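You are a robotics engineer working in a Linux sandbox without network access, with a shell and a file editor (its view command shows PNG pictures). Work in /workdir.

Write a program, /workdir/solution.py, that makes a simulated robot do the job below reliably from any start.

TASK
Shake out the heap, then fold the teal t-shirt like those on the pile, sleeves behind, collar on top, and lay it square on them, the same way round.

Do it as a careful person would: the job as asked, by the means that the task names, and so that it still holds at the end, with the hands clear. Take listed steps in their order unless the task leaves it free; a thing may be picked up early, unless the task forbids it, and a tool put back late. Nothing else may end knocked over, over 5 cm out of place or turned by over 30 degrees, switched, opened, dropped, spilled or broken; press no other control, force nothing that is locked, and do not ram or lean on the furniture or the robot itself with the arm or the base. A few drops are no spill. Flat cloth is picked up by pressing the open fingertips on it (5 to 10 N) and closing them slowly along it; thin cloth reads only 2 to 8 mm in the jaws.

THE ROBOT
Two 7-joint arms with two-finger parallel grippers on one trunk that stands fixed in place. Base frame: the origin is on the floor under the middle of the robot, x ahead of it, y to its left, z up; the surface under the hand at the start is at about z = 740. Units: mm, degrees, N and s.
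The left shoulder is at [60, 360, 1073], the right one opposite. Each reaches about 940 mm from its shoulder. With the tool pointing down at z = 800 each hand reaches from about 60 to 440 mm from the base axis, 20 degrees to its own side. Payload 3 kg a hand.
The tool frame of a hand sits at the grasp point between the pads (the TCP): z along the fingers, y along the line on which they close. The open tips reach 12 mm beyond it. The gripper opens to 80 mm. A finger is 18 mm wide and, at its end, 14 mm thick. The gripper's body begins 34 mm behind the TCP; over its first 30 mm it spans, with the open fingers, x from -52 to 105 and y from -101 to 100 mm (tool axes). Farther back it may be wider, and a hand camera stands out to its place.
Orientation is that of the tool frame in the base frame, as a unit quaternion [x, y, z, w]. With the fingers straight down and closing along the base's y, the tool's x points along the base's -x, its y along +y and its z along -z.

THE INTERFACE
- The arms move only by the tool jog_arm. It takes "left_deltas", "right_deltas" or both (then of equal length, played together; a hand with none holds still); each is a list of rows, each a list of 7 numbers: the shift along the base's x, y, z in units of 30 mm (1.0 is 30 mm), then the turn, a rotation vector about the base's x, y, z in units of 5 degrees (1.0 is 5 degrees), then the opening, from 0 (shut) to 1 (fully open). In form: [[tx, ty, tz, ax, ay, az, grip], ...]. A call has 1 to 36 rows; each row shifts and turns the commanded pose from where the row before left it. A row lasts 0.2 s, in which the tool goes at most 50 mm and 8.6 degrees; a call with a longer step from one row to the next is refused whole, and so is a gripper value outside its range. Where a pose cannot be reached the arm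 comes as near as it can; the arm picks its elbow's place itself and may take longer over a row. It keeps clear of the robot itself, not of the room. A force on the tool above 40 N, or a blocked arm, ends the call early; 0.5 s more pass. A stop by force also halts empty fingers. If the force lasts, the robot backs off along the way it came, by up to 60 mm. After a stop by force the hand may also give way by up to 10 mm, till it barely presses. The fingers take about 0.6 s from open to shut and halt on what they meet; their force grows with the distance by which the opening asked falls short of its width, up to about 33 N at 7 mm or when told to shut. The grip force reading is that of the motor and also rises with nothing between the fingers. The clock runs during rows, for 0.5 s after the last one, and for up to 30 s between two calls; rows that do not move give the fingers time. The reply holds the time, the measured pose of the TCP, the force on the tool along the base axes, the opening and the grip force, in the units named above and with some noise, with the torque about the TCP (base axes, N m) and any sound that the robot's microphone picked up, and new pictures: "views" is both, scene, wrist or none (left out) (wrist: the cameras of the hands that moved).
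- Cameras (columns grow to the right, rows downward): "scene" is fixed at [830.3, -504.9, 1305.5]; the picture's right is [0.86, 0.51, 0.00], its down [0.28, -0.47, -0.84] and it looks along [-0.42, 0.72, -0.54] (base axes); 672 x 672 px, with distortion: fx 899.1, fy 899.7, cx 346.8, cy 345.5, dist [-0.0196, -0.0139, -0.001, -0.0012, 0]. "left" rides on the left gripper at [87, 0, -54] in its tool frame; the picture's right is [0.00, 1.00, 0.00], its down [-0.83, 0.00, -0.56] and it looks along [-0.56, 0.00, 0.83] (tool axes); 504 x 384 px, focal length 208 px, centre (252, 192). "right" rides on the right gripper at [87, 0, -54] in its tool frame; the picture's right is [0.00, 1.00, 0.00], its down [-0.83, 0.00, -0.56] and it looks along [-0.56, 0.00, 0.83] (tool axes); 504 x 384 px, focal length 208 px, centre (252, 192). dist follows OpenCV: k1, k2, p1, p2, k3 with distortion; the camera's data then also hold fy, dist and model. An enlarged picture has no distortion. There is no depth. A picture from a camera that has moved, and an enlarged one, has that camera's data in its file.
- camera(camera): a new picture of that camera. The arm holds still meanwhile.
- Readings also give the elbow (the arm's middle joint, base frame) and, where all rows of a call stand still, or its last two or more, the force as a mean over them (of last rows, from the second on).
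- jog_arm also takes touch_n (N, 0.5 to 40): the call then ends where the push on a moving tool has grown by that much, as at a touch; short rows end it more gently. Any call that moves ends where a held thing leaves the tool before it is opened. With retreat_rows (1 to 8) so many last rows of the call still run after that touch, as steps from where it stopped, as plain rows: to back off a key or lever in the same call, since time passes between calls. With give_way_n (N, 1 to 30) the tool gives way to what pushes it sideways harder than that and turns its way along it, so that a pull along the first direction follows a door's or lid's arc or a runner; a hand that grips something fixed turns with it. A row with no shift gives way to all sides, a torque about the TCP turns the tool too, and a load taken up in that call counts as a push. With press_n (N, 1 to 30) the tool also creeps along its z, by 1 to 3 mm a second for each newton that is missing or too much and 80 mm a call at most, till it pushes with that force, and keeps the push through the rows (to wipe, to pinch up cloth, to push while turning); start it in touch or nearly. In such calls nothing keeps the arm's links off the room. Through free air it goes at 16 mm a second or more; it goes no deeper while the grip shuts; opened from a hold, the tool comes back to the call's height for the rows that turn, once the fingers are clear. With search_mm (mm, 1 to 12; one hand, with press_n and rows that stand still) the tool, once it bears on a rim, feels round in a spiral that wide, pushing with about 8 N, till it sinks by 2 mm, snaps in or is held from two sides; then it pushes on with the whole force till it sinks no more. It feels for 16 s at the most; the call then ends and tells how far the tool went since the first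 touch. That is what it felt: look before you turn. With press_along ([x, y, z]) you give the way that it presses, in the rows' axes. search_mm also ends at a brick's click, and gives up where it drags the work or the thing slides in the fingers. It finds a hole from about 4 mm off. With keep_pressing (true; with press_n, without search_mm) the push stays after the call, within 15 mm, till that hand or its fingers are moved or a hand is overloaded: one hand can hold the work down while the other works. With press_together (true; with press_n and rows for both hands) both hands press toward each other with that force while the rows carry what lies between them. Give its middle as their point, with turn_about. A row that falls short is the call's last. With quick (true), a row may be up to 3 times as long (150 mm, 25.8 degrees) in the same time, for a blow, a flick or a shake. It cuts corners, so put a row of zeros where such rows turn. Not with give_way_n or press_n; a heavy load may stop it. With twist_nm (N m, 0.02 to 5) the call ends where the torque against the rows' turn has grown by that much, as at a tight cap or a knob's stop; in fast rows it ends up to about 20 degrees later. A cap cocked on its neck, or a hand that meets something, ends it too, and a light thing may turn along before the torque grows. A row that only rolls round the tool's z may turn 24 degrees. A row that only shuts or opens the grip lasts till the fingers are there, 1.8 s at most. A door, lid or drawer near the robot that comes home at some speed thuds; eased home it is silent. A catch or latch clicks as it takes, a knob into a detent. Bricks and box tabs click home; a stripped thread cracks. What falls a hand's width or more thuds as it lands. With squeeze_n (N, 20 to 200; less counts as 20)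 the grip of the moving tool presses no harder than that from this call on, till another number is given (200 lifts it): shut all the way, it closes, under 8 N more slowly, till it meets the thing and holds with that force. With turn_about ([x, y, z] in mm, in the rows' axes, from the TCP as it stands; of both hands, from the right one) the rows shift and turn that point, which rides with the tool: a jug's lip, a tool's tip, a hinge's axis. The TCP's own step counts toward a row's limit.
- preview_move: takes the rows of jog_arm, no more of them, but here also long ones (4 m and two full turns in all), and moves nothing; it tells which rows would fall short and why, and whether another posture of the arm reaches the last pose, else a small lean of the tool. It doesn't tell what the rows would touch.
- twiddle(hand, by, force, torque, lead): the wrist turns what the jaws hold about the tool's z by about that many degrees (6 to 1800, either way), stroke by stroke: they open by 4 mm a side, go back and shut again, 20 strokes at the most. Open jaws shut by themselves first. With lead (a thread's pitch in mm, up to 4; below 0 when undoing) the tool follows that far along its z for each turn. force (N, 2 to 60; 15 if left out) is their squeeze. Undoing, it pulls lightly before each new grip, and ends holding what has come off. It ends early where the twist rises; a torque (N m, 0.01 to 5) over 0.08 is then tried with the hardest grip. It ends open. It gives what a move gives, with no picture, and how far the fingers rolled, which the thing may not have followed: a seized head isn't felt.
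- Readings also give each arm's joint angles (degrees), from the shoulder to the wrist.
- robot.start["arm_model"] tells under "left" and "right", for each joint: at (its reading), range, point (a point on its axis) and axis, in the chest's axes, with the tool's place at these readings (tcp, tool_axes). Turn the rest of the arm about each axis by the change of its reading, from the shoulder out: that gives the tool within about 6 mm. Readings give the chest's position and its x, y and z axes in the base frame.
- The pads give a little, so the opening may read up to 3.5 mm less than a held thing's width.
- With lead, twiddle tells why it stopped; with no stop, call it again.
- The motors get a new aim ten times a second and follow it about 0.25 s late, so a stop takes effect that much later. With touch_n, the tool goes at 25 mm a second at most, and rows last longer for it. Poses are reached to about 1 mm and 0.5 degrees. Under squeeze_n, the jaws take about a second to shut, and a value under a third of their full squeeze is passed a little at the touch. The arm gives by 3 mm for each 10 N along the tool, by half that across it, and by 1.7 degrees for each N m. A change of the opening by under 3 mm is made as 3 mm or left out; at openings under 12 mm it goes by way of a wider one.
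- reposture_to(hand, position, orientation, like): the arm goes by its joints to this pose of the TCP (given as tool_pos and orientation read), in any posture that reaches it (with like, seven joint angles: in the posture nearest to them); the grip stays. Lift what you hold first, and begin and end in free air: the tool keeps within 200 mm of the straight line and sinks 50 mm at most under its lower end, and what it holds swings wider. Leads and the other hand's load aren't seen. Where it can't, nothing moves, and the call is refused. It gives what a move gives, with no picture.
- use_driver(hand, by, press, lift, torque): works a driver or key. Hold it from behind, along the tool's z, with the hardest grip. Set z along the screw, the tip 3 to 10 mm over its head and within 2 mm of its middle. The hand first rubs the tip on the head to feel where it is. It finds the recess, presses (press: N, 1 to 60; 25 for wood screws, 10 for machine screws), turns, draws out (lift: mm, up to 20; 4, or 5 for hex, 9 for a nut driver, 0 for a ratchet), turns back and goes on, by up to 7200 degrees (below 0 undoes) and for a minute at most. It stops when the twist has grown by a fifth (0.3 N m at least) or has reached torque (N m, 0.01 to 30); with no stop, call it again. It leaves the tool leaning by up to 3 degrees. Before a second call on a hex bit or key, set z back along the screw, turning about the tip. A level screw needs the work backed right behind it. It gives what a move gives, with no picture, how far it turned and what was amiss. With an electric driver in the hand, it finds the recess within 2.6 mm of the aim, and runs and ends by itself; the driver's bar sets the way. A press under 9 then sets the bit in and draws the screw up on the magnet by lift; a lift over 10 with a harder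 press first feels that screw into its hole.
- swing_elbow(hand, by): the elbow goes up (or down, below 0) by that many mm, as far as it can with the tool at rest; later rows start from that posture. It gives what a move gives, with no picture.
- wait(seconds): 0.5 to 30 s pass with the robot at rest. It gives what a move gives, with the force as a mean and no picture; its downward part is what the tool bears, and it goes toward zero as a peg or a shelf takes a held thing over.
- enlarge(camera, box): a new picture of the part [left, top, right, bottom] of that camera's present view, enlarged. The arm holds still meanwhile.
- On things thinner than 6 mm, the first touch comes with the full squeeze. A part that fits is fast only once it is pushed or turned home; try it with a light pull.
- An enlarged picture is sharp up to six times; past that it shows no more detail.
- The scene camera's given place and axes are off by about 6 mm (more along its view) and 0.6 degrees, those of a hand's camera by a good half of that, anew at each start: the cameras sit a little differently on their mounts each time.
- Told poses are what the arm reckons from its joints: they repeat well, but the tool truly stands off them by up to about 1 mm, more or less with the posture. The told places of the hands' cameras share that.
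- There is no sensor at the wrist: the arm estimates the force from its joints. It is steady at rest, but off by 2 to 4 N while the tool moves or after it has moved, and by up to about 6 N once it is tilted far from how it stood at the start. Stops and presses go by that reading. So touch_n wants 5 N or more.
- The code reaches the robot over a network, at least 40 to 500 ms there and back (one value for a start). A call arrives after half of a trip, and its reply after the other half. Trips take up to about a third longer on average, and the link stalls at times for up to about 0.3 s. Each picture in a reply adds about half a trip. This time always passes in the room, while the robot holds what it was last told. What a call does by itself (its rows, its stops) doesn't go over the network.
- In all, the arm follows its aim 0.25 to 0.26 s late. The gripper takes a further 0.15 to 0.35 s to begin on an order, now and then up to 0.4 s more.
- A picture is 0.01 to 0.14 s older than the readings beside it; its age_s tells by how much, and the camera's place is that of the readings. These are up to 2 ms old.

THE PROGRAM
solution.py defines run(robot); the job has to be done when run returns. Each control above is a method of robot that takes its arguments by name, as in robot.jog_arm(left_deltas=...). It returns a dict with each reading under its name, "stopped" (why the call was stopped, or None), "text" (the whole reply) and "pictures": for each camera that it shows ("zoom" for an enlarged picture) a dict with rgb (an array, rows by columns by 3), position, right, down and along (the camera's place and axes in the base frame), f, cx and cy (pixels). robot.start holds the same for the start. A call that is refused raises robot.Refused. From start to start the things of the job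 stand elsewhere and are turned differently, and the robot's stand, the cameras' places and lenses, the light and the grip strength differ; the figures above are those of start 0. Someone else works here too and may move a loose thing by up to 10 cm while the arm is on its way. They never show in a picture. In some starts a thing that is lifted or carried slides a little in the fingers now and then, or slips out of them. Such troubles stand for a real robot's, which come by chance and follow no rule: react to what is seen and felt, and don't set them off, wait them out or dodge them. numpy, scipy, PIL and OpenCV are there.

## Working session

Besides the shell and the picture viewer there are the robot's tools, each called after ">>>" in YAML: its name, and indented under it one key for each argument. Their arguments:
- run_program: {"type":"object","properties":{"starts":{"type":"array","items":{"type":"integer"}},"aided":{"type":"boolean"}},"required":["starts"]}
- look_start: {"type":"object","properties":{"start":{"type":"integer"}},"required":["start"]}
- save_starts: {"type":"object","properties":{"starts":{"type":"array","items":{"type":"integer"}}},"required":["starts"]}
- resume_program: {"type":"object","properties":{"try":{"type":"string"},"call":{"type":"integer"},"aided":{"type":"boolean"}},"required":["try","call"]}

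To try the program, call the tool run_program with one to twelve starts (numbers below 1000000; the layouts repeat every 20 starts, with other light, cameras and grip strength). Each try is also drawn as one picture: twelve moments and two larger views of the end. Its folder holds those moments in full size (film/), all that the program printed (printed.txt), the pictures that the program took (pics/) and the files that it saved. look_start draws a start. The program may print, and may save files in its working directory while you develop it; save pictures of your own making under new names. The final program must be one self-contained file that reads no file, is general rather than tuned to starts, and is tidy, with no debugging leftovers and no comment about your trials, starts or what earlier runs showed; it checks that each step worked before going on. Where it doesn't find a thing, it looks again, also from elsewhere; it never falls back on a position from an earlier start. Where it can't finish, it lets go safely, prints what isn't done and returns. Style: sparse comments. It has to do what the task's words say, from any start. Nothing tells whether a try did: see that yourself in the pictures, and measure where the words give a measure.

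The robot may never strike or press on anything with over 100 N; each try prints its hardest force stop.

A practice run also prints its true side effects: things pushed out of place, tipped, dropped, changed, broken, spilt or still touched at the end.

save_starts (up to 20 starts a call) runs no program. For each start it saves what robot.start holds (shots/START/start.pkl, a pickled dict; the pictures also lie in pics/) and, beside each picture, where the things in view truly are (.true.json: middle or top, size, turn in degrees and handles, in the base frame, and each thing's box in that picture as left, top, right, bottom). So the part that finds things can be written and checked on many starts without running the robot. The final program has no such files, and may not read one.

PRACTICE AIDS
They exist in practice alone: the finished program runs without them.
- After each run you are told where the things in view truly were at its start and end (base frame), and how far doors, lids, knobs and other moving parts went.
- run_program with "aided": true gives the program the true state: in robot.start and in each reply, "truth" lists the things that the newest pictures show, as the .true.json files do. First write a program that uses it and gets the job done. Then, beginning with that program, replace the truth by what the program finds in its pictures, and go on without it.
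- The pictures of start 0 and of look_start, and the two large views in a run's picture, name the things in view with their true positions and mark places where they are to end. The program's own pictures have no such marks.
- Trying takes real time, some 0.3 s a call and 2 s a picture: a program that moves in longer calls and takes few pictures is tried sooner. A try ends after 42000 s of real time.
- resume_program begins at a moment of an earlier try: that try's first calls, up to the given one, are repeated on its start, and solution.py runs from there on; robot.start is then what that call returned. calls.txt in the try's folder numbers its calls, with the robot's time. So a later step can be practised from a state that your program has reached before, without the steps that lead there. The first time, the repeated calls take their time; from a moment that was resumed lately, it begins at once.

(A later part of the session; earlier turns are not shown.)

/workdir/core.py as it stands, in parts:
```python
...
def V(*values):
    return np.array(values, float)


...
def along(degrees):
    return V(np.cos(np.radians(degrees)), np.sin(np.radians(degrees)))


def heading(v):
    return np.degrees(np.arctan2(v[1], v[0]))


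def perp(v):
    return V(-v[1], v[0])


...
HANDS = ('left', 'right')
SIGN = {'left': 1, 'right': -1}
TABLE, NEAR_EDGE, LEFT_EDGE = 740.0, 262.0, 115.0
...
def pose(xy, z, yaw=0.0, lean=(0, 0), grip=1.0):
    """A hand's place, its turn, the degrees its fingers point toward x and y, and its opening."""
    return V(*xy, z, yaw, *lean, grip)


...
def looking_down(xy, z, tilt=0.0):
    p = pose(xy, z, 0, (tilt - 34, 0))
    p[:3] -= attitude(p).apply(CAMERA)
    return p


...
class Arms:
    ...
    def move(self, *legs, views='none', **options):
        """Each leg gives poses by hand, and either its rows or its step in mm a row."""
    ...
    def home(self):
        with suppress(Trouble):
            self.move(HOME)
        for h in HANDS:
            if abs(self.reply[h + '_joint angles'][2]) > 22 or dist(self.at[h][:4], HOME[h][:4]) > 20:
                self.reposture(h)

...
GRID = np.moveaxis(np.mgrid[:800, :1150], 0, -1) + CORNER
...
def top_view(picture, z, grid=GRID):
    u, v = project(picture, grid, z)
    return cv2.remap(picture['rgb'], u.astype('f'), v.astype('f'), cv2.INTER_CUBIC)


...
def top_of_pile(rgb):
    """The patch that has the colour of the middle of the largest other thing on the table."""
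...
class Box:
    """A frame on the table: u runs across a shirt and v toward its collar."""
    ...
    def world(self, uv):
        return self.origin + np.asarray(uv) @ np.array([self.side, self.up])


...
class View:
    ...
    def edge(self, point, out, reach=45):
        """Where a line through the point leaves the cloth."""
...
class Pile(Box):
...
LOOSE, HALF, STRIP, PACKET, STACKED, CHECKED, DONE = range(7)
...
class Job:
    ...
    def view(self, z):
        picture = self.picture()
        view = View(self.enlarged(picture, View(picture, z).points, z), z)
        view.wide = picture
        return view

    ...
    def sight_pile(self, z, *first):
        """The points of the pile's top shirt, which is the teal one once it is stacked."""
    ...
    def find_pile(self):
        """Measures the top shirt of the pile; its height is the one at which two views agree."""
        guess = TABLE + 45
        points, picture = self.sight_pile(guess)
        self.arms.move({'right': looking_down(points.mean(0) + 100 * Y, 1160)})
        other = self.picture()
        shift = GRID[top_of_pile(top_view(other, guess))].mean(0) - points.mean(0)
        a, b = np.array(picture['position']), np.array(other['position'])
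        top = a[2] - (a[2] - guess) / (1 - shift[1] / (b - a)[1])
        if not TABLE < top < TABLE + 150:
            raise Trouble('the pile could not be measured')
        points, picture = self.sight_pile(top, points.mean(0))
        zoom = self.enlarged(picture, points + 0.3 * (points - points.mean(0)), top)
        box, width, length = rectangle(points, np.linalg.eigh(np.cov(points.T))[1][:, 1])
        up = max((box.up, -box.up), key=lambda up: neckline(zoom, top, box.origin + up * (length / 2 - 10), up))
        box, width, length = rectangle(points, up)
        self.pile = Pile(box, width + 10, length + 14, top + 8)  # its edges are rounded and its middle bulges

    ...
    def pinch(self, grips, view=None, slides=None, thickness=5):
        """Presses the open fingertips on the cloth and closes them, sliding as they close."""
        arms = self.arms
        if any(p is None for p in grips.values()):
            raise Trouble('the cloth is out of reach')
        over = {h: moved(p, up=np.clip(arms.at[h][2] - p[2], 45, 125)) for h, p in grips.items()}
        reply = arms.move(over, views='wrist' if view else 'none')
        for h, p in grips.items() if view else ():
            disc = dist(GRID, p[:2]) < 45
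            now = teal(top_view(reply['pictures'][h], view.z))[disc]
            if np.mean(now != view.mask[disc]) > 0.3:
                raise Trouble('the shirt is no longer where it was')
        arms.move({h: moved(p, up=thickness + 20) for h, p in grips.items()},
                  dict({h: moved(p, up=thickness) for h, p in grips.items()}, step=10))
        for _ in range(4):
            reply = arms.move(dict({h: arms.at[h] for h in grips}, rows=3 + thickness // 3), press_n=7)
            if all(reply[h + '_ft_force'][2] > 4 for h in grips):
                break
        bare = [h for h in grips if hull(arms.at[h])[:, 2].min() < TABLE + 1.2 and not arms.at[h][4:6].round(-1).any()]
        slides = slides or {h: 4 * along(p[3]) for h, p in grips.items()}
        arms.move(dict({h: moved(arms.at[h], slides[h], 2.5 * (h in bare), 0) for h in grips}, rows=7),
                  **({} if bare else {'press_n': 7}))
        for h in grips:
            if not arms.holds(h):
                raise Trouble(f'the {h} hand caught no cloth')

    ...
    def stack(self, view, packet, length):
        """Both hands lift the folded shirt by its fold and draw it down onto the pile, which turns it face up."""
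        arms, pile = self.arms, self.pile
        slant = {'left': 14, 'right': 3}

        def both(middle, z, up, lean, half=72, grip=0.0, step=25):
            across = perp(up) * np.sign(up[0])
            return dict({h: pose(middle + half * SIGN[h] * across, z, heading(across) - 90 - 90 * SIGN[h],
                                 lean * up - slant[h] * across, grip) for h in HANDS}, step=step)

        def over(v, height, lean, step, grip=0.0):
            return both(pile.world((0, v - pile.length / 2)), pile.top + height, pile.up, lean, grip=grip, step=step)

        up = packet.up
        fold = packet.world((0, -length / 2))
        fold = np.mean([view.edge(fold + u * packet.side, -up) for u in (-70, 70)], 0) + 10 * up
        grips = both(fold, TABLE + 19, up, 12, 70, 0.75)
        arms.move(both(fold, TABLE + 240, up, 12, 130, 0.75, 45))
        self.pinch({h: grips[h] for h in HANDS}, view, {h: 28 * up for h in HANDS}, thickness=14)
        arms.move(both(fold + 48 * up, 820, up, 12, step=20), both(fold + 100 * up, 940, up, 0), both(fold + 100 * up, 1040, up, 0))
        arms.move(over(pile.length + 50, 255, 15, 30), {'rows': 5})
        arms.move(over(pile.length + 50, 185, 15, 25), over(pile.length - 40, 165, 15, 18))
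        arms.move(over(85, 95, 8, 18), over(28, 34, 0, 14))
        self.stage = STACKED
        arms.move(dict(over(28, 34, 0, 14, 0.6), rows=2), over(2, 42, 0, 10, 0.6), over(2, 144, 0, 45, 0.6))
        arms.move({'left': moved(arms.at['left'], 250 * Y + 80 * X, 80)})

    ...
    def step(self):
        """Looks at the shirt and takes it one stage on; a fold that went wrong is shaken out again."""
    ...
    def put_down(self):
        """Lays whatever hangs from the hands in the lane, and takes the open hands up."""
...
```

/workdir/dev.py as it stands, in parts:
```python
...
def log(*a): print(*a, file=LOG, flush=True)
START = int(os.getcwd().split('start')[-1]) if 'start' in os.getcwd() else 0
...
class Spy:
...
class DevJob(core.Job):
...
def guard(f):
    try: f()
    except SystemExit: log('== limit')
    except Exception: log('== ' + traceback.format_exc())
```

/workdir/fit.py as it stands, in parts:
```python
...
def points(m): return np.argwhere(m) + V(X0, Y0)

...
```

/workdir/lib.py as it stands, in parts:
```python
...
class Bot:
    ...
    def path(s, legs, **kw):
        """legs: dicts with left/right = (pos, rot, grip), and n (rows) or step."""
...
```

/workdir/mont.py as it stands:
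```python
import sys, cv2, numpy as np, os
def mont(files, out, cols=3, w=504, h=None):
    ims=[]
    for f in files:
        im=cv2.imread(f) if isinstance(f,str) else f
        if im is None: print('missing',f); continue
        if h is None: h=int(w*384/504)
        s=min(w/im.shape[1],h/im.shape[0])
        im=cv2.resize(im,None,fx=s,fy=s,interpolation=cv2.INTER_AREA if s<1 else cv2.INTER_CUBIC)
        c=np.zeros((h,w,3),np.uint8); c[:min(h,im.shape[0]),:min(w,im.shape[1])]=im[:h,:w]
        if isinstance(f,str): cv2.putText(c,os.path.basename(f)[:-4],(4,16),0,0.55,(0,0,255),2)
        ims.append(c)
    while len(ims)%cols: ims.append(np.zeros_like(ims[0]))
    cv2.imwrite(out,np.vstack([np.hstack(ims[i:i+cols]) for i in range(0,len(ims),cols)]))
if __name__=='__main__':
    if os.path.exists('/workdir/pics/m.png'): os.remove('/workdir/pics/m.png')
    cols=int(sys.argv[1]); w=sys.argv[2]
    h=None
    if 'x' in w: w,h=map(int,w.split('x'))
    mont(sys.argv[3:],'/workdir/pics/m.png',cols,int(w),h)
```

```bash
cd /workdir && python - <<'EOF'
s = open('core.py').read()
a = s.index("        guess = TABLE + 45\n        points, picture = self.sight_pile(guess)"); b = s.index("        if not TABLE < top < TABLE + 150:")
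s = s[:a] + '''        guess = TABLE + 45
        middle = self.sight_pile(guess)[0].mean(0)
        cameras, middles = [], []
        for side in (-1, 1):
            self.arms.move({'right': looking_down(middle + side * 90 * Y, 1160)})
            picture = self.picture()
            cameras.append(np.array(picture['position']))
            middles.append(GRID[top_of_pile(top_view(picture, guess))][:, 1].mean())
        a, b = cameras
        top = a[2] - (a[2] - guess) / (1 - (middles[1] - middles[0]) / (b - a)[1])
''' + s[b:]
s = s.replace("points, picture = self.sight_pile(top, points.mean(0))", "points, picture = self.sight_pile(top, middle)")
open('core.py', 'w').write(s)
EOF
```

```text
(no output)
```

>>> resume_program:
  try: "013_start6"
  call: 47
  aided: true

```text
start 6: the program ran to its end; ended at 371 s after 116 calls; force stops 0; side effects: none; picture: runs/024_start6/film.png
truly, at the start (base frame, mm): teal t-shirt middle [493.0, -141.0, 772.0], its own corners (two of the hem, then the upper outer ends) [[414.0, -145.0, 741.0], [486.0, -137.0, 741.0], [542.0, -239.0, 741.0], [438.0, -64.0, 741.0]], the middle of its top edge [577.0, -163.0, 745.0], 20% lying open
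truly, at the end (base frame, mm): teal t-shirt middle [496.0, -131.0, 767.0], its own corners (two of the hem, then the upper outer ends) [[456.0, -96.0, 759.0], [509.0, -141.0, 741.0], [606.0, -136.0, 747.0], [448.0, -122.0, 782.0]], the middle of its top edge [520.0, -71.0, 742.0], 25% lying open
```

```bash
cd /workdir; d=$(ls -d runs/024*); grep '^==' $d/log.txt; grep STOPPED $d/log.txt | cut -c1-220; grep -n 'stack' $d/log.txt | cut -c1-200; python tv.py 240,800,-720,160 3 0.6 $d/top*.png
```

```text
== pile 460.3 -570.5 dir 6.3 size 186.6 227.0 top 790.9 ([462.0, -572.0, 779.0], 5.0)
== top00 area 142 fit 0.029 o=751,-89 up=-179 fold 90 -280 spread
== front False
== top01 area 111 fit 0.025 o=753,-87 up=179 fold -179 -94
== top02 area 79 187.1 431.5
== top03 area 38 185.0 218.1
== slid to 459 -377 dir 11 (aim 465 -372 8) [([461.0, -378.0, 779.0], 9.0)]
== top04 area 38 185.0 218.0
== TROUBLE the left hand fell short
== top05 area 24 203.0 154.0
== top06 area 24 fit inf o=-220,0 up=0 fold 90 -280 False False
== TROUBLE the shirt is no longer where it was
== top07 area 25 fit inf o=-220,0 up=0 fold 90 -280 False False
== slid to 478 -567 dir 14 (aim 470 -568 11) [([481.0, -568.0, 779.0], 12.0)]
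== hang [297.  33.]
== TROUBLE move stopped: stopped in row 12 (right hand): the held thing left the tool; the commanded pose is now the measured one
== limit
113 shake_out.lay jog_ t=364(44) |540 24 1140 F2 w7.3 q15,111 |539 -250 1136 F1 w0.0 q14,130 STOPPED stopped in row 12 (right hand): the held thing left the tool; the commanded pose is now the measured one stopped in row
71:63 stack jog_ t=246(3) |539 39 980 F2 w58.8 q-0,116 |538 -222 979 F2 w59.0 q5,125
72:64 stack came T (351 -51 747) (339 -153 760) (448 -100 756) (401 -35 750) (335 -94 742) 0.28 top 790.0
73:65 stack.pinch jog_ t=248(2) |538 -22 884 F1 w58.8 q23,112 |539 -161 884 F1 w59.0 q4,124
74:66 stack.pinch jog_ t=250(7) |538 -21 772 F2 w58.8 q21,110 |538 -162 773 F1 w59.0 q4,123
75:67 stack.pinch jog_ t=252(31) |535 -24 762 F9 w59.8 q20,110 |535 -162 761 F8 w60.3 q4,124
76:68 stack.pinch jog_ t=254(34) |508 -25 760 F8 w8.6 q22,115 |508 -162 759 F5 w8.1 q5,129
77:69 stack jog_ t=257(59) |437 -19 1037 F1 w8.3 q29,131 |438 -164 1037 F1 w7.8 q7,143
78:70 stack came T (422 -51 861) (399 -161 855) (441 -98 953) (428 -38 896) (437 -95 831) 0.1 top 1054.0
79:71 stack jog_ t=261(60) |606 -276 1046 F2 w8.1 q18,53 |633 -418 1046 F2 w7.8 q-14,128
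80:72 stack came T (604 -305 867) (605 -424 862) (626 -351 960) (609 -297 903) (628 -350 839) 0.1 top 1062.0
81:73 stack jog_ t=266(77) |607 -275 988 F1 w8.1 q89,55 |633 -417 975 F1 w7.8 q-113,130 left hand out of reach, approached as far as the arm can: row 3 (row 3: the arm would meet the other arm; short 
82:74 stack came T (608 -298 809) (611 -421 789) (625 -343 889) (612 -292 846) (630 -334 776) 0.1 top 1003.0
```

View /workdir/pics/m.png

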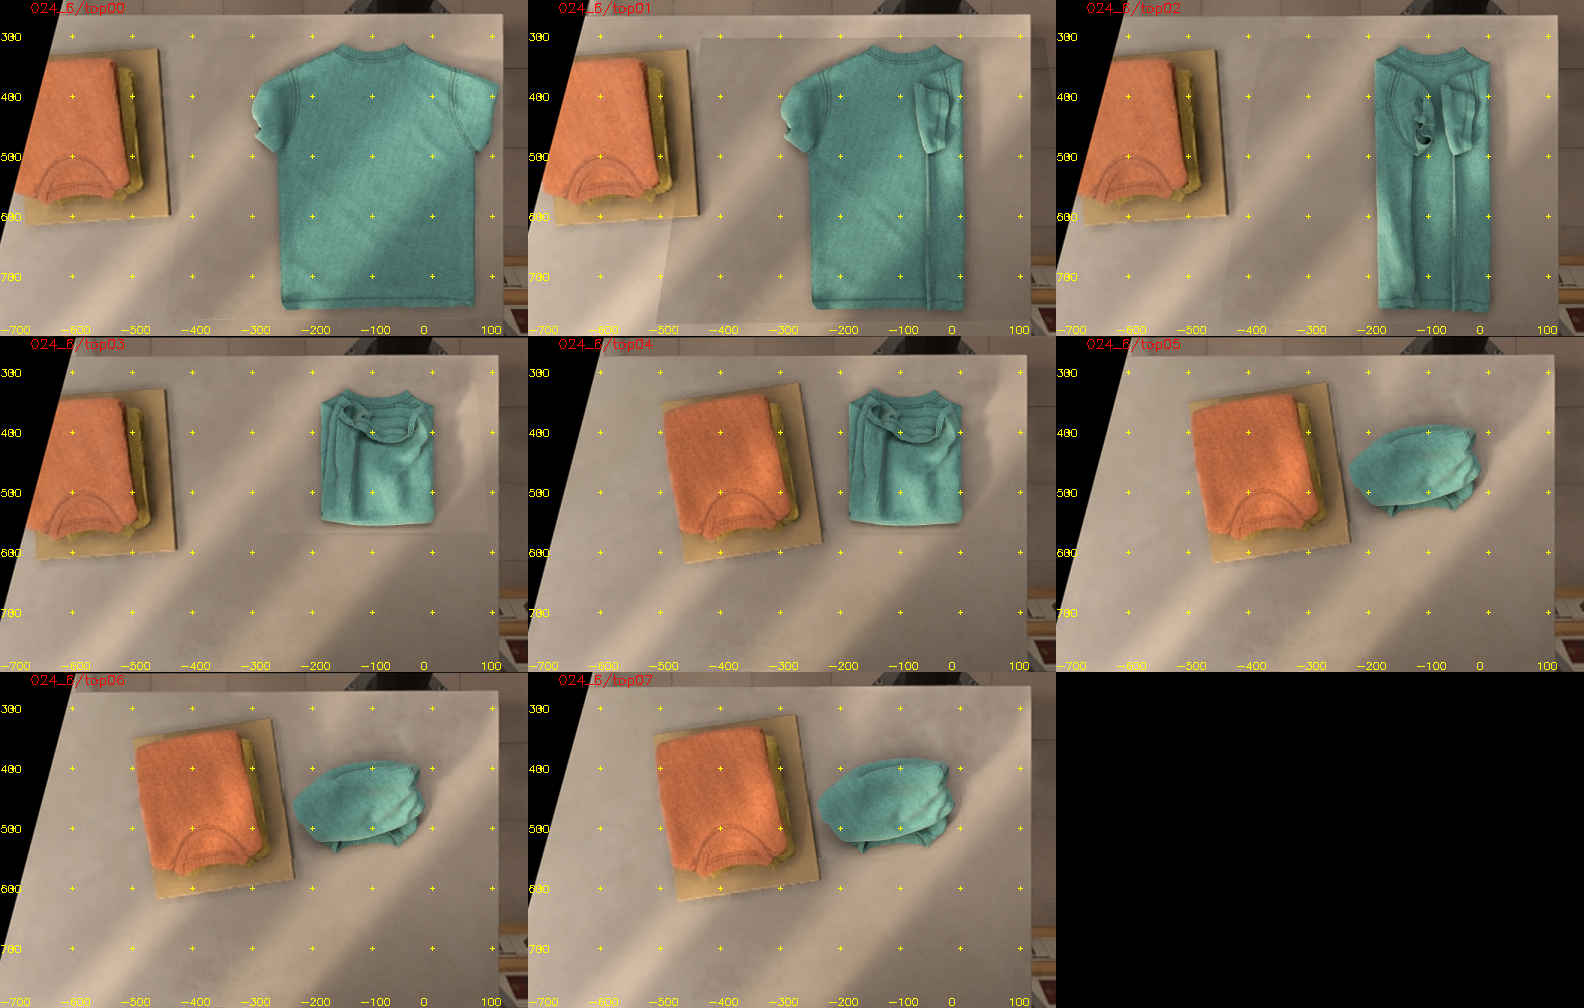

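```bash
cd /workdir; d=runs/024_start6; ls $d $d/pics | head -80; sed -n 60,90p $d/log.txt | cut -c1-420; sed -n 100,125p $d/calls.txt | cut -c1-200
```

```text
runs/024_start6:
calls.txt
film
film.png
log.txt
pics
printed.txt
solution.py
top00.pkl
top00.png
top01.pkl
top01.png
top02.png
top03.png
top04.png
top05.png
top06.pkl
top06.png
top07.pkl
top07.png

runs/024_start6/pics:
064_zoom.json
064_zoom.png
067_right.json
067_right.png
069_right.json
069_right.png
071_right.json
071_right.png
073_right.json
073_right.png
076_right.json
076_right.png
077_zoom.json
077_zoom.png
081_right.json
081_right.png
082_zoom.json
082_zoom.png
083_zoom.json
083_zoom.png
085_left.json
085_left.png
085_right.json
085_right.png
095_right.json
095_right.png
096_zoom.json
096_zoom.png
099_left.json
099_left.png
099_right.json
099_right.png
109_right.json
109_right.png
110_zoom.json
110_zoom.png
112_left.json
112_left.png
112_right.json
112_right.png
123_right.json
123_right.png
124_zoom.json
124_zoom.png
126_right.json
126_right.png
133_right.json
133_right.png
135_right.json
135_right.png
136_zoom.json
136_zoom.png
138_right.json
138_right.png
141_right.json
141_right.png
142_left.json
142_left.png
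54 slide_pile jog_ t=231(13) |560 300 1081 F2 w79.8 q-10,126 |482 -496 759 F3 w80.1 q-15,127
55 slide_pile jog_ t=233(1) |560 299 1081 F2 w79.8 q-10,126 |485 -521 966 F3 w80.1 q-22,127
56 locate_pile.sight_pile jog_ t=236(2) |560 299 1081 F1 w79.8 q-10,126 |508 -372 1066 F1 w80.1 q-6,111
57 sight_pile.picture came T (351 -51 747) (339 -153 760) (448 -100 756) (401 -35 750) (335 -94 742) 0.28 top 790.0
== slid to 459 -377 dir 11 (aim 465 -372 8) [([461.0, -378.0, 779.0], 9.0)]
58 look.home jog_ t=238(2) |560 300 1080 F2 w79.8 q-10,126 |581 -100 1159 F1 w80.1 q6,79
59 view.picture came T (351 -51 747) (339 -153 760) (448 -100 756) (401 -35 750) (335 -94 742) 0.28 top 790.0
60 view.enlarged enla
== top04 area 38 185.0 218.0
61 locate_pile.sight_pile jog_ t=241(2) |560 300 1080 F1 w79.8 q-10,126 |501 -376 1067 F1 w80.1 q-5,112
62 sight_pile.picture came T (351 -51 747) (339 -153 760) (448 -100 756) (401 -35 750) (335 -94 742) 0.28 top 790.0
63 stack jog_ t=246(3) |539 39 980 F2 w58.8 q-0,116 |538 -222 979 F2 w59.0 q5,125
64 stack came T (351 -51 747) (339 -153 760) (448 -100 756) (401 -35 750) (335 -94 742) 0.28 top 790.0
65 stack.pinch jog_ t=248(2) |538 -22 884 F1 w58.8 q23,112 |539 -161 884 F1 w59.0 q4,124
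66 stack.pinch jog_ t=250(7) |538 -21 772 F2 w58.8 q21,110 |538 -162 773 F1 w59.0 q4,123
67 stack.pinch jog_ t=252(31) |535 -24 762 F9 w59.8 q20,110 |535 -162 761 F8 w60.3 q4,124
68 stack.pinch jog_ t=254(34) |508 -25 760 F8 w8.6 q22,115 |508 -162 759 F5 w8.1 q5,129
69 stack jog_ t=257(59) |437 -19 1037 F1 w8.3 q29,131 |438 -164 1037 F1 w7.8 q7,143
70 stack came T (422 -51 861) (399 -161 855) (441 -98 953) (428 -38 896) (437 -95 831) 0.1 top 1054.0
71 stack jog_ t=261(60) |606 -276 1046 F2 w8.1 q18,53 |633 -418 1046 F2 w7.8 q-14,128
72 stack came T (604 -305 867) (605 -424 862) (626 -351 960) (609 -297 903) (628 -350 839) 0.1 top 1062.0
73 stack jog_ t=266(77) |607 -275 988 F1 w8.1 q89,55 |633 -417 975 F1 w7.8 q-113,130 left hand out of reach, approached as far as the arm can: row 3 (row 3: the arm would meet the other arm; short by 13.0 mm and 0.0 degrees)
74 stack came T (608 -298 809) (611 -421 789) (625 -343 889) (612 -292 846) (630 -334 776) 0.1 top 1003.0
== TROUBLE the left hand fell short
75 put_down jog_ t=269(56) |426 -42 841 F1 w8.1 q81,133 |453 -184 840 F3 w7.8 q-43,158
76 put_down jog_ t=271(16) |426 -42 841 F1 w40.0 q81,133 |453 -183 841 F2 w39.8 q-43,158
77 put_down.rise jog_ t=272(12) |426 -41 971 F1 w40.0 q98,134 |453 -183 841 F3 w39.8 q-43,158
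78 put_down.rise jog_ t=274(18) |426 -41 971 F2 w40.0 q98,134 |453 -184 971 F3 w39.8 q-61,153
79 look.home jog_ t=277(5) |561 300 1080 F2 w80.1 q112,120 |582 -100 1158 F1 w79.8 q-66,77
80 home.reposture repo t=282(4) |560 300 1081 F1 w80.1 q1,126 |582 -99 1158 F1 w79.8 q-66,77
81 home.reposture repo t=284(2) |560 300 1081 F1 w80.1 q1,126 |581 -100 1158 F0 w79.8 q3,79
100 221.1 s jog_arm
101 231.1 s jog_arm
102 232.9 s jog_arm
103 235.8 s jog_arm
104 235.9 s camera
105 238.1 s jog_arm
106 238.1 s camera
107 238.2 s enlarge
108 241.2 s jog_arm
109 241.2 s camera
110 245.8 s jog_arm
111 245.9 s camera
112 247.8 s jog_arm
113 249.6 s jog_arm
114 252.0 s jog_arm
115 254.0 s jog_arm
116 257.3 s jog_arm
117 257.4 s camera
118 261.2 s jog_arm
119 261.2 s camera
120 266.0 s jog_arm
121 266.0 s camera
122 269.4 s jog_arm
123 270.7 s jog_arm
124 271.9 s jog_arm
125 273.7 s jog_arm
```

```bash
cd /workdir && cat > solution.py <<'EOF'
import sys; sys.path.insert(0, '/workdir')
from dev import *
def run(robot):
    j = DevJob(Spy(robot)); a = j.arms
    sl = {0: (14, 3), 4: (14, -4), 6: (14, -10), 8: (20, -4), 10: (20, -10), 17: (10, -10), 18: (24, 0), 19: (8, -16)}[START]
    def go(px, py, d):
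        pile = Pile(Box(V(px, py), along(d)), 189, 229, 789); slant = dict(zip(HANDS, sl))
        def both(middle, z, up, lean, half=72, grip=0.5, step=25):
            across = perp(up) * np.sign(up[0])
            return dict({h: pose(middle + half * SIGN[h] * across, z, heading(across) - 90 - 90 * SIGN[h],
                                 lean * up - slant[h] * across, grip) for h in HANDS}, step=step)
        def over(v, height, lean, step):
            return both(pile.world((0, v - pile.length / 2)), pile.top + height, pile.up, lean, step=step)
        a.home(); q = []
        def mv(*l):
            r = a.move(*l); q.append('%.0f/%.0f' % (r['left_joint angles'][2], r['right_joint angles'][2]) + ('!' if 'out of reach' in r['text'] else ''))
        try:
            mv(both(V(520, -112), 980, -X, 12, 130, step=45))
            mv(both(V(520, -112), 860, -X, 12, 70)); mv(both(V(420, -112), 940, -X, 0), both(V(420, -112), 1040, -X, 0))
            mv(over(279, 255, 15, 30)); mv(over(279, 185, 15, 25), over(189, 165, 15, 18)); mv(over(85, 95, 8, 18), over(28, 34, 0, 14))
            mv(over(2, 42, 0, 10), over(2, 144, 0, 45))
            log('==', sl, (px, py, d), 'ok', *q)
        except Trouble as t:
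            log('==', sl, (px, py, d), t, *q); j.put_down()
    def f():
        for p in ((459, -377, 11), (445, -380, 16), (475, -385, 5), (470, -360, 2)): go(*p)
    guard(f)
EOF
```

```text
(no output)
```

>>> run_program:
  starts: [0,4,6,8,10,17,18,19]

```text
start 0: the program ran to its end; ended at 105 s after 31 calls; force stops 0; side effects: none; picture: runs/025_start0/film.png
truly, at the start (base frame, mm): teal t-shirt middle [487.0, -159.0, 772.0], its own corners (two of the hem, then the upper outer ends) [[566.0, -155.0, 741.0], [494.0, -163.0, 741.0], [438.0, -61.0, 741.0], [542.0, -236.0, 741.0]], the middle of its top edge [403.0, -137.0, 745.0], 20% lying open
truly, at the end (base frame, mm): teal t-shirt middle [487.0, -159.0, 772.0], its own corners (two of the hem, then the upper outer ends) [[566.0, -155.0, 741.0], [494.0, -163.0, 741.0], [438.0, -61.0, 741.0], [542.0, -236.0, 741.0]], the middle of its top edge [403.0, -137.0, 745.0], 20% lying open; folded orange t-shirt middle [461.0, -568.0, 779.0], turned -74.0 degrees; folded yellow t-shirt middle [465.0, -560.0, 758.0], turned -76.0 degrees; beige laundry board middle [465.0, -562.0, 744.0], turned -75.0 degrees

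start 4: the program ran to its end; ended at 107 s after 35 calls; force stops 0; side effects: none; picture: runs/025_start4/film.png
truly, at the start (base frame, mm): teal t-shirt middle [487.0, -159.0, 772.0], its own corners (two of the hem, then the upper outer ends) [[566.0, -154.0, 741.0], [494.0, -163.0, 741.0], [438.0, -61.0, 741.0], [542.0, -236.0, 741.0]], the middle of its top edge [403.0, -137.0, 745.0], 20% lying open; folded orange t-shirt middle [446.0, -605.0, 779.0], turned -105.0 degrees; folded yellow t-shirt middle [453.0, -601.0, 758.0], turned -108.0 degrees
truly, at the end (base frame, mm): teal t-shirt middle [487.0, -159.0, 772.0], its own corners (two of the hem, then the upper outer ends) [[566.0, -154.0, 741.0], [494.0, -163.0, 741.0], [438.0, -61.0, 741.0], [542.0, -236.0, 741.0]], the middle of its top edge [403.0, -137.0, 745.0], 20% lying open; folded orange t-shirt middle [446.0, -605.0, 779.0], turned -105.0 degrees; folded yellow t-shirt middle [453.0, -601.0, 758.0], turned -108.0 degrees; beige laundry board middle [452.0, -602.0, 744.0], turned -107.0 degrees

start 6: the program ran to its end; ended at 101 s after 35 calls; force stops 0; side effects: none; picture: runs/025_start6/film.png
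truly, at the start (base frame, mm): teal t-shirt middle [493.0, -141.0, 772.0], its own corners (two of the hem, then the upper outer ends) [[414.0, -145.0, 741.0], [486.0, -137.0, 741.0], [542.0, -239.0, 741.0], [438.0, -64.0, 741.0]], the middle of its top edge [577.0, -163.0, 745.0], 20% lying open
truly, at the end (base frame, mm): teal t-shirt middle [493.0, -141.0, 772.0], its own corners (two of the hem, then the upper outer ends) [[414.0, -145.0, 741.0], [486.0, -137.0, 741.0], [542.0, -239.0, 741.0], [438.0, -64.0, 741.0]], the middle of its top edge [577.0, -163.0, 745.0], 20% lying open; folded orange t-shirt middle [462.0, -572.0, 779.0], turned -85.0 degrees; folded yellow t-shirt middle [467.0, -566.0, 758.0], turned -88.0 degrees; beige laundry board middle [467.0, -567.0, 744.0], turned -86.0 degrees

start 8: the program ran to its end; ended at 101 s after 35 calls; force stops 0; side effects: none; picture: runs/025_start8/film.png
truly, at the start (base frame, mm): teal t-shirt middle [493.0, -141.0, 772.0], its own corners (two of the hem, then the upper outer ends) [[414.0, -145.0, 741.0], [486.0, -137.0, 741.0], [542.0, -239.0, 741.0], [438.0, -64.0, 741.0]], the middle of its top edge [577.0, -163.0, 745.0], 20% lying open
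truly, at the end (base frame, mm): teal t-shirt middle [493.0, -141.0, 772.0], its own corners (two of the hem, then the upper outer ends) [[414.0, -145.0, 741.0], [486.0, -137.0, 741.0], [542.0, -239.0, 741.0], [438.0, -64.0, 741.0]], the middle of its top edge [577.0, -163.0, 745.0], 20% lying open; folded orange t-shirt middle [447.0, -603.0, 779.0], turned -83.0 degrees; folded yellow t-shirt middle [451.0, -597.0, 758.0], turned -86.0 degrees; beige laundry board middle [451.0, -598.0, 744.0], turned -85.0 degrees

start 10: the program ran to its end; ended at 102 s after 35 calls; force stops 0; side effects: none; picture: runs/025_start10/film.png
truly, at the start (base frame, mm): teal t-shirt middle [493.0, -141.0, 772.0], its own corners (two of the hem, then the upper outer ends) [[414.0, -145.0, 741.0], [486.0, -137.0, 741.0], [542.0, -239.0, 741.0], [438.0, -64.0, 741.0]], the middle of its top edge [577.0, -163.0, 745.0], 20% lying open
truly, at the end (base frame, mm): teal t-shirt middle [493.0, -141.0, 772.0], its own corners (two of the hem, then the upper outer ends) [[414.0, -145.0, 741.0], [486.0, -137.0, 741.0], [542.0, -239.0, 741.0], [438.0, -64.0, 741.0]], the middle of its top edge [577.0, -163.0, 745.0], 20% lying open; folded orange t-shirt middle [436.0, -574.0, 779.0], turned -92.0 degrees; folded yellow t-shirt middle [442.0, -568.0, 758.0], turned -95.0 degrees; beige laundry board middle [441.0, -569.0, 744.0], turned -94.0 degrees

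start 17: the program ran to its end; ended at 98 s after 35 calls; force stops 0; side effects: none; picture: runs/025_start17/film.png
truly, at the start (base frame, mm): teal t-shirt middle [493.0, -141.0, 772.0], its own corners (two of the hem, then the upper outer ends) [[414.0, -145.0, 741.0], [486.0, -137.0, 741.0], [542.0, -239.0, 741.0], [438.0, -64.0, 741.0]], the middle of its top edge [577.0, -163.0, 745.0], 20% lying open
truly, at the end (base frame, mm): teal t-shirt middle [493.0, -141.0, 772.0], its own corners (two of the hem, then the upper outer ends) [[414.0, -145.0, 741.0], [486.0, -137.0, 741.0], [542.0, -239.0, 741.0], [438.0, -64.0, 741.0]], the middle of its top edge [577.0, -163.0, 745.0], 20% lying open; folded yellow t-shirt middle [474.0, -605.0, 758.0], turned -92.0 degrees; beige laundry board middle [473.0, -606.0, 744.0], turned -90.0 degrees

start 18: the program ran to its end; ended at 94 s after 33 calls; force stops 0; side effects: none; picture: runs/025_start18/film.png
truly, at the start (base frame, mm): teal t-shirt middle [487.0, -159.0, 772.0], its own corners (two of the hem, then the upper outer ends) [[566.0, -154.0, 741.0], [494.0, -163.0, 741.0], [438.0, -61.0, 741.0], [542.0, -236.0, 741.0]], the middle of its top edge [403.0, -137.0, 745.0], 20% lying open; folded orange t-shirt middle [483.0, -612.0, 779.0], turned -112.0 degrees; folded yellow t-shirt middle [491.0, -608.0, 758.0], turned -115.0 degrees; beige laundry board middle [490.0, -610.0, 744.0], turned -113.0 degrees
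truly, at the end (base frame, mm): teal t-shirt middle [487.0, -159.0, 772.0], its own corners (two of the hem, then the upper outer ends) [[566.0, -154.0, 741.0], [494.0, -163.0, 741.0], [438.0, -61.0, 741.0], [542.0, -236.0, 741.0]], the middle of its top edge [403.0, -137.0, 745.0], 20% lying open; folded orange t-shirt middle [483.0, -612.0, 779.0], turned -112.0 degrees; folded yellow t-shirt middle [491.0, -608.0, 758.0], turned -115.0 degrees; beige laundry board middle [490.0, -610.0, 744.0], turned -113.0 degrees

start 19: the program ran to its end; ended at 93 s after 35 calls; force stops 0; side effects: none; picture: runs/025_start19/film.png
truly, at the start (base frame, mm): teal t-shirt middle [493.0, -141.0, 772.0], its own corners (two of the hem, then the upper outer ends) [[414.0, -145.0, 741.0], [486.0, -137.0, 741.0], [542.0, -239.0, 741.0], [438.0, -64.0, 741.0]], the middle of its top edge [577.0, -163.0, 745.0], 20% lying open
truly, at the end (base frame, mm): teal t-shirt middle [493.0, -141.0, 772.0], its own corners (two of the hem, then the upper outer ends) [[414.0, -145.0, 741.0], [486.0, -137.0, 741.0], [542.0, -239.0, 741.0], [438.0, -64.0, 741.0]], the middle of its top edge [577.0, -163.0, 745.0], 20% lying open; folded orange t-shirt middle [466.0, -568.0, 779.0], turned -91.0 degrees; folded yellow t-shirt middle [472.0, -562.0, 758.0], turned -94.0 degrees; beige laundry board middle [471.0, -563.0, 744.0], turned -93.0 degrees
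```

```bash
cd /workdir; for d in runs/025*; do grep '^==' $d/log.txt; grep 'out of reach' $d/log.txt | cut -c1-260; done
```

```text
== (14, 3) (459, -377, 11) ok 14/8 19/11 23/12 14/-8! 12/106 18/78 22/120
== (14, 3) (445, -380, 16) the left hand fell short 13/3 21/6 25/8
== (14, 3) (475, -385, 5) ok 13/-1 25/3 30/2 17/-20 16/-20 21/-22 26/-22
== (14, 3) (470, -360, 2) ok 17/8 22/10 26/12 16/-8 14/-8 21/-10 26/-10
5  jog_ t=15(3) |605 -272 1044 F1 w39.9 q14,55 |634 -415 1044 F2 w39.9 q-8,127 left hand out of reach, approached as far as the arm can: row 11 (row 11: the arm would meet the other arm; short by 4.0 mm and 0.0 degrees)
14  jog_ t=50(2) |569 -247 1044 F1 w39.5 q17,74 |624 -404 1044 F3 w39.9 q-14,130 left hand out of reach, approached as far as the arm can: row 10 (row 10: the arm would meet the other arm; short by 23.0 mm and 2.0 degrees)
== (20, -10) (459, -377, 11) ok 14/8 16/11 20/13 10/-7 5/-8 14/-11 16/-11
== (20, -10) (445, -380, 16) ok 8/1 9/5 12/8 1/-14 -1/-15 9/-19 10/-18
== (20, -10) (475, -385, 5) ok -3/17 -0/19 1/22 -5/2 -8/3 4/-0 2/1
== (20, -10) (470, -360, 2) ok 12/2 15/6 18/8 10/-12 6/-11 16/-13 19/-10
== (10, -10) (459, -377, 11) ok 15/4 16/8 18/10 11/-11 10/-11 16/-14 18/-13
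== (10, -10) (445, -380, 16) ok 9/2 8/6 10/8 5/-14 2/-14 -5/-18 37/-18
== (10, -10) (475, -385, 5) ok 34/17 30/19 37/22 22/2 39/2 43/-1 44/2
== (10, -10) (470, -360, 2) ok 16/2 14/6 17/8 10/-12 10/-11 15/-12 18/-10
== (24, 0) (459, -377, 11) ok 12/9 15/12 20/13 7/-8 3/-9 14/-12 15/-12
== (24, 0) (445, -380, 16) ok 6/19 7/24 10/23 -1/3 -5/1 6/-4 6/-1
== (24, 0) (475, -385, 5) ok -6/3 3/6 6/8 -2/-14 -3/-14 8/-16 7/-16
== (24, 0) (470, -360, 2) ok -9/15 -6/16 -3/17 -8/-2 -10/-2 5/-4 1/-3
== (8, -16) (459, -377, 11) ok 15/10 16/13 19/15 11/-5 11/-5 17/-9 21/-8
== (8, -16) (445, -380, 16) ok 9/1 9/6 10/8 3/-13 3/-13 11/-17 13/-18
== (8, -16) (475, -385, 5) ok -2/17 1/20 2/22 -4/3 -4/3 4/0 5/2
== (8, -16) (470, -360, 2) ok 12/1 13/5 16/8 9/-12 9/-11 16/-13 19/-12
== (14, -4) (459, -377, 11) the left hand fell short 15/12 16/14 19/15 11/-6
== (14, -4) (445, -380, 16) the left hand fell short 6/9 6/11 7/14 -0/-7
== (14, -4) (475, -385, 5) the left hand fell short -8/1 7/5 10/7 3/-14 1/-14
== (14, -4) (470, -360, 2) ok 14/2 16/6 18/8 8/-12 7/-12 16/-14 19/-12
6  jog_ t=18(2) |560 -284 964 F1 w39.9 q10,71 |576 -427 960 F3 w39.9 q-6,140 left hand out of reach, approached as far as the arm can: row 7 (row 7: the arm would meet the other arm; short by 10.0 mm and 0.0 degrees)
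13  jog_ t=40(3) |583 -265 1011 F3 w39.6 q-1,68 |623 -404 998 F3 w39.9 q-106,130 left hand out of reach, approached as far as the arm can: row 2 (row 2: the arm would meet the other arm; short by 13.0 mm and 0.0 degrees)
22  jog_ t=73(5) |428 -317 870 F2 w39.6 q51,80 |433 -462 864 F3 w39.9 q-93,157 left hand out of reach, approached as far as the arm can: row 10 (row 10: the arm would meet the other arm; short by 8.0 mm and 1.0 degrees)
== (14, -10) (459, -377, 11) ok 13/8 15/11 18/13 10/-8 6/-8 14/-11 17/-11
== (14, -10) (445, -380, 16) ok 4/1 7/5 9/8 1/-14 -0/-15 9/-18 9/-18
== (14, -10) (475, -385, 5) ok -6/17 -1/19 -1/22 -6/2 -8/2 2/-1 0/1
== (14, -10) (470, -360, 2) ok 12/2 14/6 17/8 10/-12 9/-11 15/-13 18/-11
== (20, -4) (459, -377, 11) ok 11/8 14/11 17/13 6/-8 3/-8 13/-12 14/-11
== (20, -4) (445, -380, 16) ok 5/3 5/7 7/8 -2/-13 -4/-14 7/-18 6/-16
== (20, -4) (475, -385, 5) ok -7/18 -4/19 -3/20 -8/-0 -11/-0 2/-3 -1/-1
== (20, -4) (470, -360, 2) ok 12/2 14/6 18/8 10/-12 6/-11 16/-13 18/-11
```

```bash
cd /workdir && python - <<'EOF'
s = open('core.py').read()
a = s.index("        slant = {'left': 14, 'right': 3}"); b = s.index("        self.stage = STACKED")
s = s[:a] + '''
        def both(middle, z, up, lean, half=72, grip=0.0, step=25, slants=(15, -11)):
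            """The hands lean apart for their wrists to clear each other."""
            across = perp(up) * np.sign(up[0])
            return dict({h: pose(middle + half * SIGN[h] * across, z, heading(across) - 90 - 90 * SIGN[h],
                                 lean * up - slant * across, grip) for h, slant in zip(HANDS, slants)}, step=step)

        def over(v, height, lean, step, grip=0.0):
            return both(pile.world((0, v - pile.length / 2)), pile.top + height, pile.up, lean, grip=grip, step=step)

        up, beside_pile = packet.up, (17, 2)
        fold = packet.world((0, -length / 2))
        fold = np.mean([view.edge(fold + u * packet.side, -up) for u in (-70, 70)], 0) + 10 * up
        grips = both(fold, TABLE + 19, up, 12, 70, 0.75, slants=beside_pile)
        arms.move(both(fold, TABLE + 240, up, 12, 130, 0.75, 45, beside_pile))
        self.pinch({h: grips[h] for h in HANDS}, view, {h: 28 * up for h in HANDS}, thickness=14)
        arms.move(both(fold + 48 * up, 820, up, 12, step=20, slants=beside_pile),
                  both(fold + 100 * up, 940, up, 0), both(fold + 100 * up, 1040, up, 0))
        arms.move(over(pile.length + 50, 255, 15, 30), {'rows': 5})
        arms.move(over(pile.length + 50, 185, 15, 25), over(pile.length - 40, 165, 15, 18))
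        arms.move(over(85, 95, 8, 18), over(28, 34, 0, 14))
''' + s[b:]
s = s.replace("if np.mean(now != view.mask[disc]) > 0.3:", "if np.mean(now != view.mask[disc]) > 0.25 + thickness / 50:")
open('core.py', 'w').write(s)
EOF
cat > solution.py <<'EOF'
import sys; sys.path.insert(0, '/workdir')
from dev import *
def run(robot):
    j = DevJob(Spy(robot)); a = j.arms
    def f():
        j.find_pile(); j.pile.home = Box(V(460, -570), along(6)); j.stage = PACKET; j.up = -X
        j.step(); j.step()
    guard(f)
EOF
```

```text
(no output)
```

>>> resume_program:
  try: "024_start6"
  call: 109
  aided: true

```text
start 6: the program ran to its end; ended at 313 s after 43 calls; force stops 0; side effects: none; picture: runs/026_start6/film.png
truly, at the start (base frame, mm): teal t-shirt middle [493.0, -141.0, 772.0], its own corners (two of the hem, then the upper outer ends) [[414.0, -145.0, 741.0], [486.0, -137.0, 741.0], [542.0, -239.0, 741.0], [438.0, -64.0, 741.0]], the middle of its top edge [577.0, -163.0, 745.0], 20% lying open
truly, at the end (base frame, mm): teal t-shirt middle [429.0, -566.0, 803.0], its own corners (two of the hem, then the upper outer ends) [[509.0, -505.0, 802.0], [525.0, -624.0, 791.0], [439.0, -579.0, 800.0], [473.0, -499.0, 803.0]], the middle of its top edge [548.0, -541.0, 791.0], 29% lying open; folded orange t-shirt middle [462.0, -577.0, 779.0], turned -87.0 degrees; folded yellow t-shirt middle [467.0, -571.0, 758.0], turned -90.0 degrees; beige laundry board middle [467.0, -572.0, 744.0], turned -88.0 degrees
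```

```bash
cd /workdir; d=$(ls -d runs/026*); grep '^==' $d/log.txt; grep STOPPED $d/log.txt | cut -c1-220; grep -n 'stack' $d/log.txt | cut -c1-200; ls $d/pics $d/film
```

```text
== pile 459.1 -377.1 dir 10.8 size 186.4 226.9 top 790.5 ([461.0, -378.0, 779.0], 9.0)
== top00 area 38 185.0 218.0
== top01 area 40 off -14 -16 turn 8 188.2 225.5
== slid to 442 -563 dir 13 (aim 460 -570 6) [([462.0, -577.0, 779.0], 3.0)]
19:17 stack jog_ t=262(3) |538 39 979 F2 w58.8 q-1,117 |537 -223 980 F1 w59.0 q2,125
20:18 stack came T (351 -51 747) (339 -153 760) (448 -100 756) (401 -35 750) (335 -94 742) 0.28 top 790.0
21:19 stack.pinch jog_ t=264(2) |538 -22 884 F2 w58.8 q16,113 |538 -161 884 F1 w59.0 q5,125
22:20 stack.pinch jog_ t=266(7) |538 -22 774 F2 w58.8 q20,111 |538 -162 773 F1 w59.0 q4,123
23:21 stack.pinch jog_ t=268(27) |535 -25 763 F10 w60.3 q20,111 |535 -162 760 F8 w58.5 q4,124
24:22 stack.pinch jog_ t=270(32) |508 -27 761 F7 w10.7 q22,116 |508 -162 759 F7 w7.5 q4,129
25:23 stack jog_ t=274(59) |436 -19 1037 F2 w10.1 q27,132 |437 -164 1036 F3 w7.3 q8,147
26:24 stack came T (417 -36 865) (384 -153 859) (435 -93 954) (421 -23 904) (436 -72 835) 0.1 top 1055.0
27:25 stack jog_ t=277(71) |606 -275 1046 F2 w9.6 q17,55 |632 -417 1045 F2 w7.3 q-13,124
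28:26 stack came T (601 -294 871) (593 -420 864) (622 -348 961) (603 -280 910) (628 -327 843) 0.09 top 1064.0
29:27 stack jog_ t=280(53) |518 -292 956 F0 w9.6 q14,78 |545 -434 956 F2 w7.3 q-13,144
30:28 stack came T (553 -300 793) (574 -418 791) (538 -367 869) (530 -294 822) (582 -337 761) 0.11 top 975.0
31:29 stack jog_ t=283(79) |363 -322 825 F2 w9.9 q20,90 |388 -463 825 F2 w7.3 q-16,161
32:30 stack came T (498 -303 804) (526 -419 791) (437 -383 799) (463 -299 803) (540 -336 791) 0.25 top 843.0
33:31 stack jog_ t=285(30) |335 -327 933 F2 w47.8 q25,92 |362 -469 934 F2 w48.6 q-16,164
34:32 stack came T (499 -302 802) (529 -418 791) (438 -383 800) (463 -299 803) (542 -333 791) 0.29 top 826.0
35:33 stack jog_ t=287(2) |415 -77 1013 F1 w47.8 q34,130 |363 -469 934 F0 w48.6 q-16,164
36:34 stack came T (499 -302 802) (529 -418 791) (438 -383 800) (463 -299 803) (542 -333 791) 0.29 top 826.0
37:35 is_stacked.home jog_ t=290(2) |560 300 1081 F2 w77.7 q14,126 |581 -100 1158 F2 w80.1 q21,80
38:36 is_stacked jog_ t=292(2) |560 300 1081 F1 w77.7 q14,126 |501 -377 1077 F1 w80.1 q8,111
runs/026_start6/film:
00_118s.png
01_135s.png
02_143s.png
03_164s.png
04_173s.png
05_197s.png
06_210s.png
07_233s.png
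08_247s.png
09_277s.png
10_292s.png
11_313s.png

runs/026_start6/pics:
139_right.json
139_right.png
141_right.json
141_right.png
143_right.json
143_right.png
146_right.json
146_right.png
148_right.json
148_right.png
150_right.json
150_right.png
151_zoom.json
151_zoom.png
153_right.json
153_right.png
154_zoom.json
154_zoom.png
156_right.json
156_right.png
159_right.json
159_right.png
160_left.json
160_left.png
160_right.json
160_right.png
165_right.json
165_right.png
168_right.json
168_right.png
170_right.json
170_right.png
172_right.json
172_right.png
174_right.json
174_right.png
176_right.json
176_right.png
180_right.json
180_right.png
181_zoom.json
181_zoom.png
187_right.json
187_right.png
```

View /workdir/runs/026_start6/film.png

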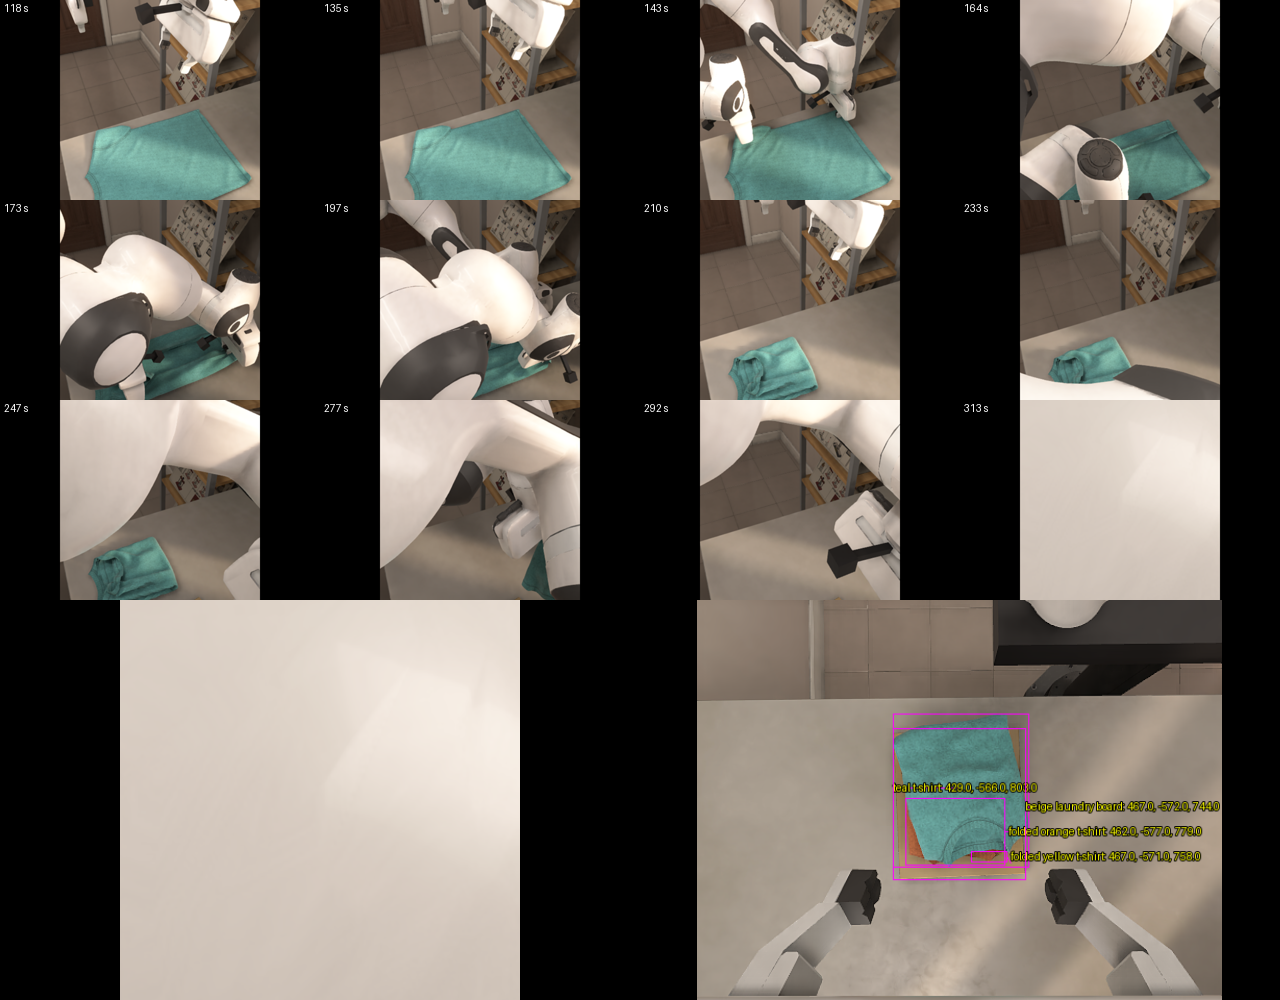

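```bash
cd /workdir && d=runs/026_start6; python mont.py 4 420x330 $d/pics/{159_right,160_left,160_right,165_right,168_right,170_right,172_right,174_right,176_right,180_right,181_zoom,154_zoom}.png; ls runs/026_start6; grep 'rising\|home\|slide' $d/log.txt | cut -c1-150 | tail -8
```

```text
calls.txt
film
film.png
log.txt
pics
printed.txt
solution.py
top00.png
top01.png
12 look.home jog_ t=254(2) |560 300 1080 F2 w79.8 q-10,126 |581 -101 1158 F2 w80.1 q3,79
35 is_stacked.home jog_ t=290(2) |560 300 1081 F2 w77.7 q14,126 |581 -100 1158 F2 w80.1 q21,80
39 return_pile.slide_pile jog_ t=298(4) |560 300 1081 F1 w77.7 q14,126 |429 -216 759 F2 w80.1 q22,140
40 return_pile.slide_pile jog_ t=308(72) |560 300 1081 F1 w77.7 q14,126 |447 -444 760 F5 w79.6 q4,146
41 return_pile.slide_pile jog_ t=310(8) |560 299 1081 F2 w77.7 q14,126 |444 -421 967 F1 w80.1 q8,156
```

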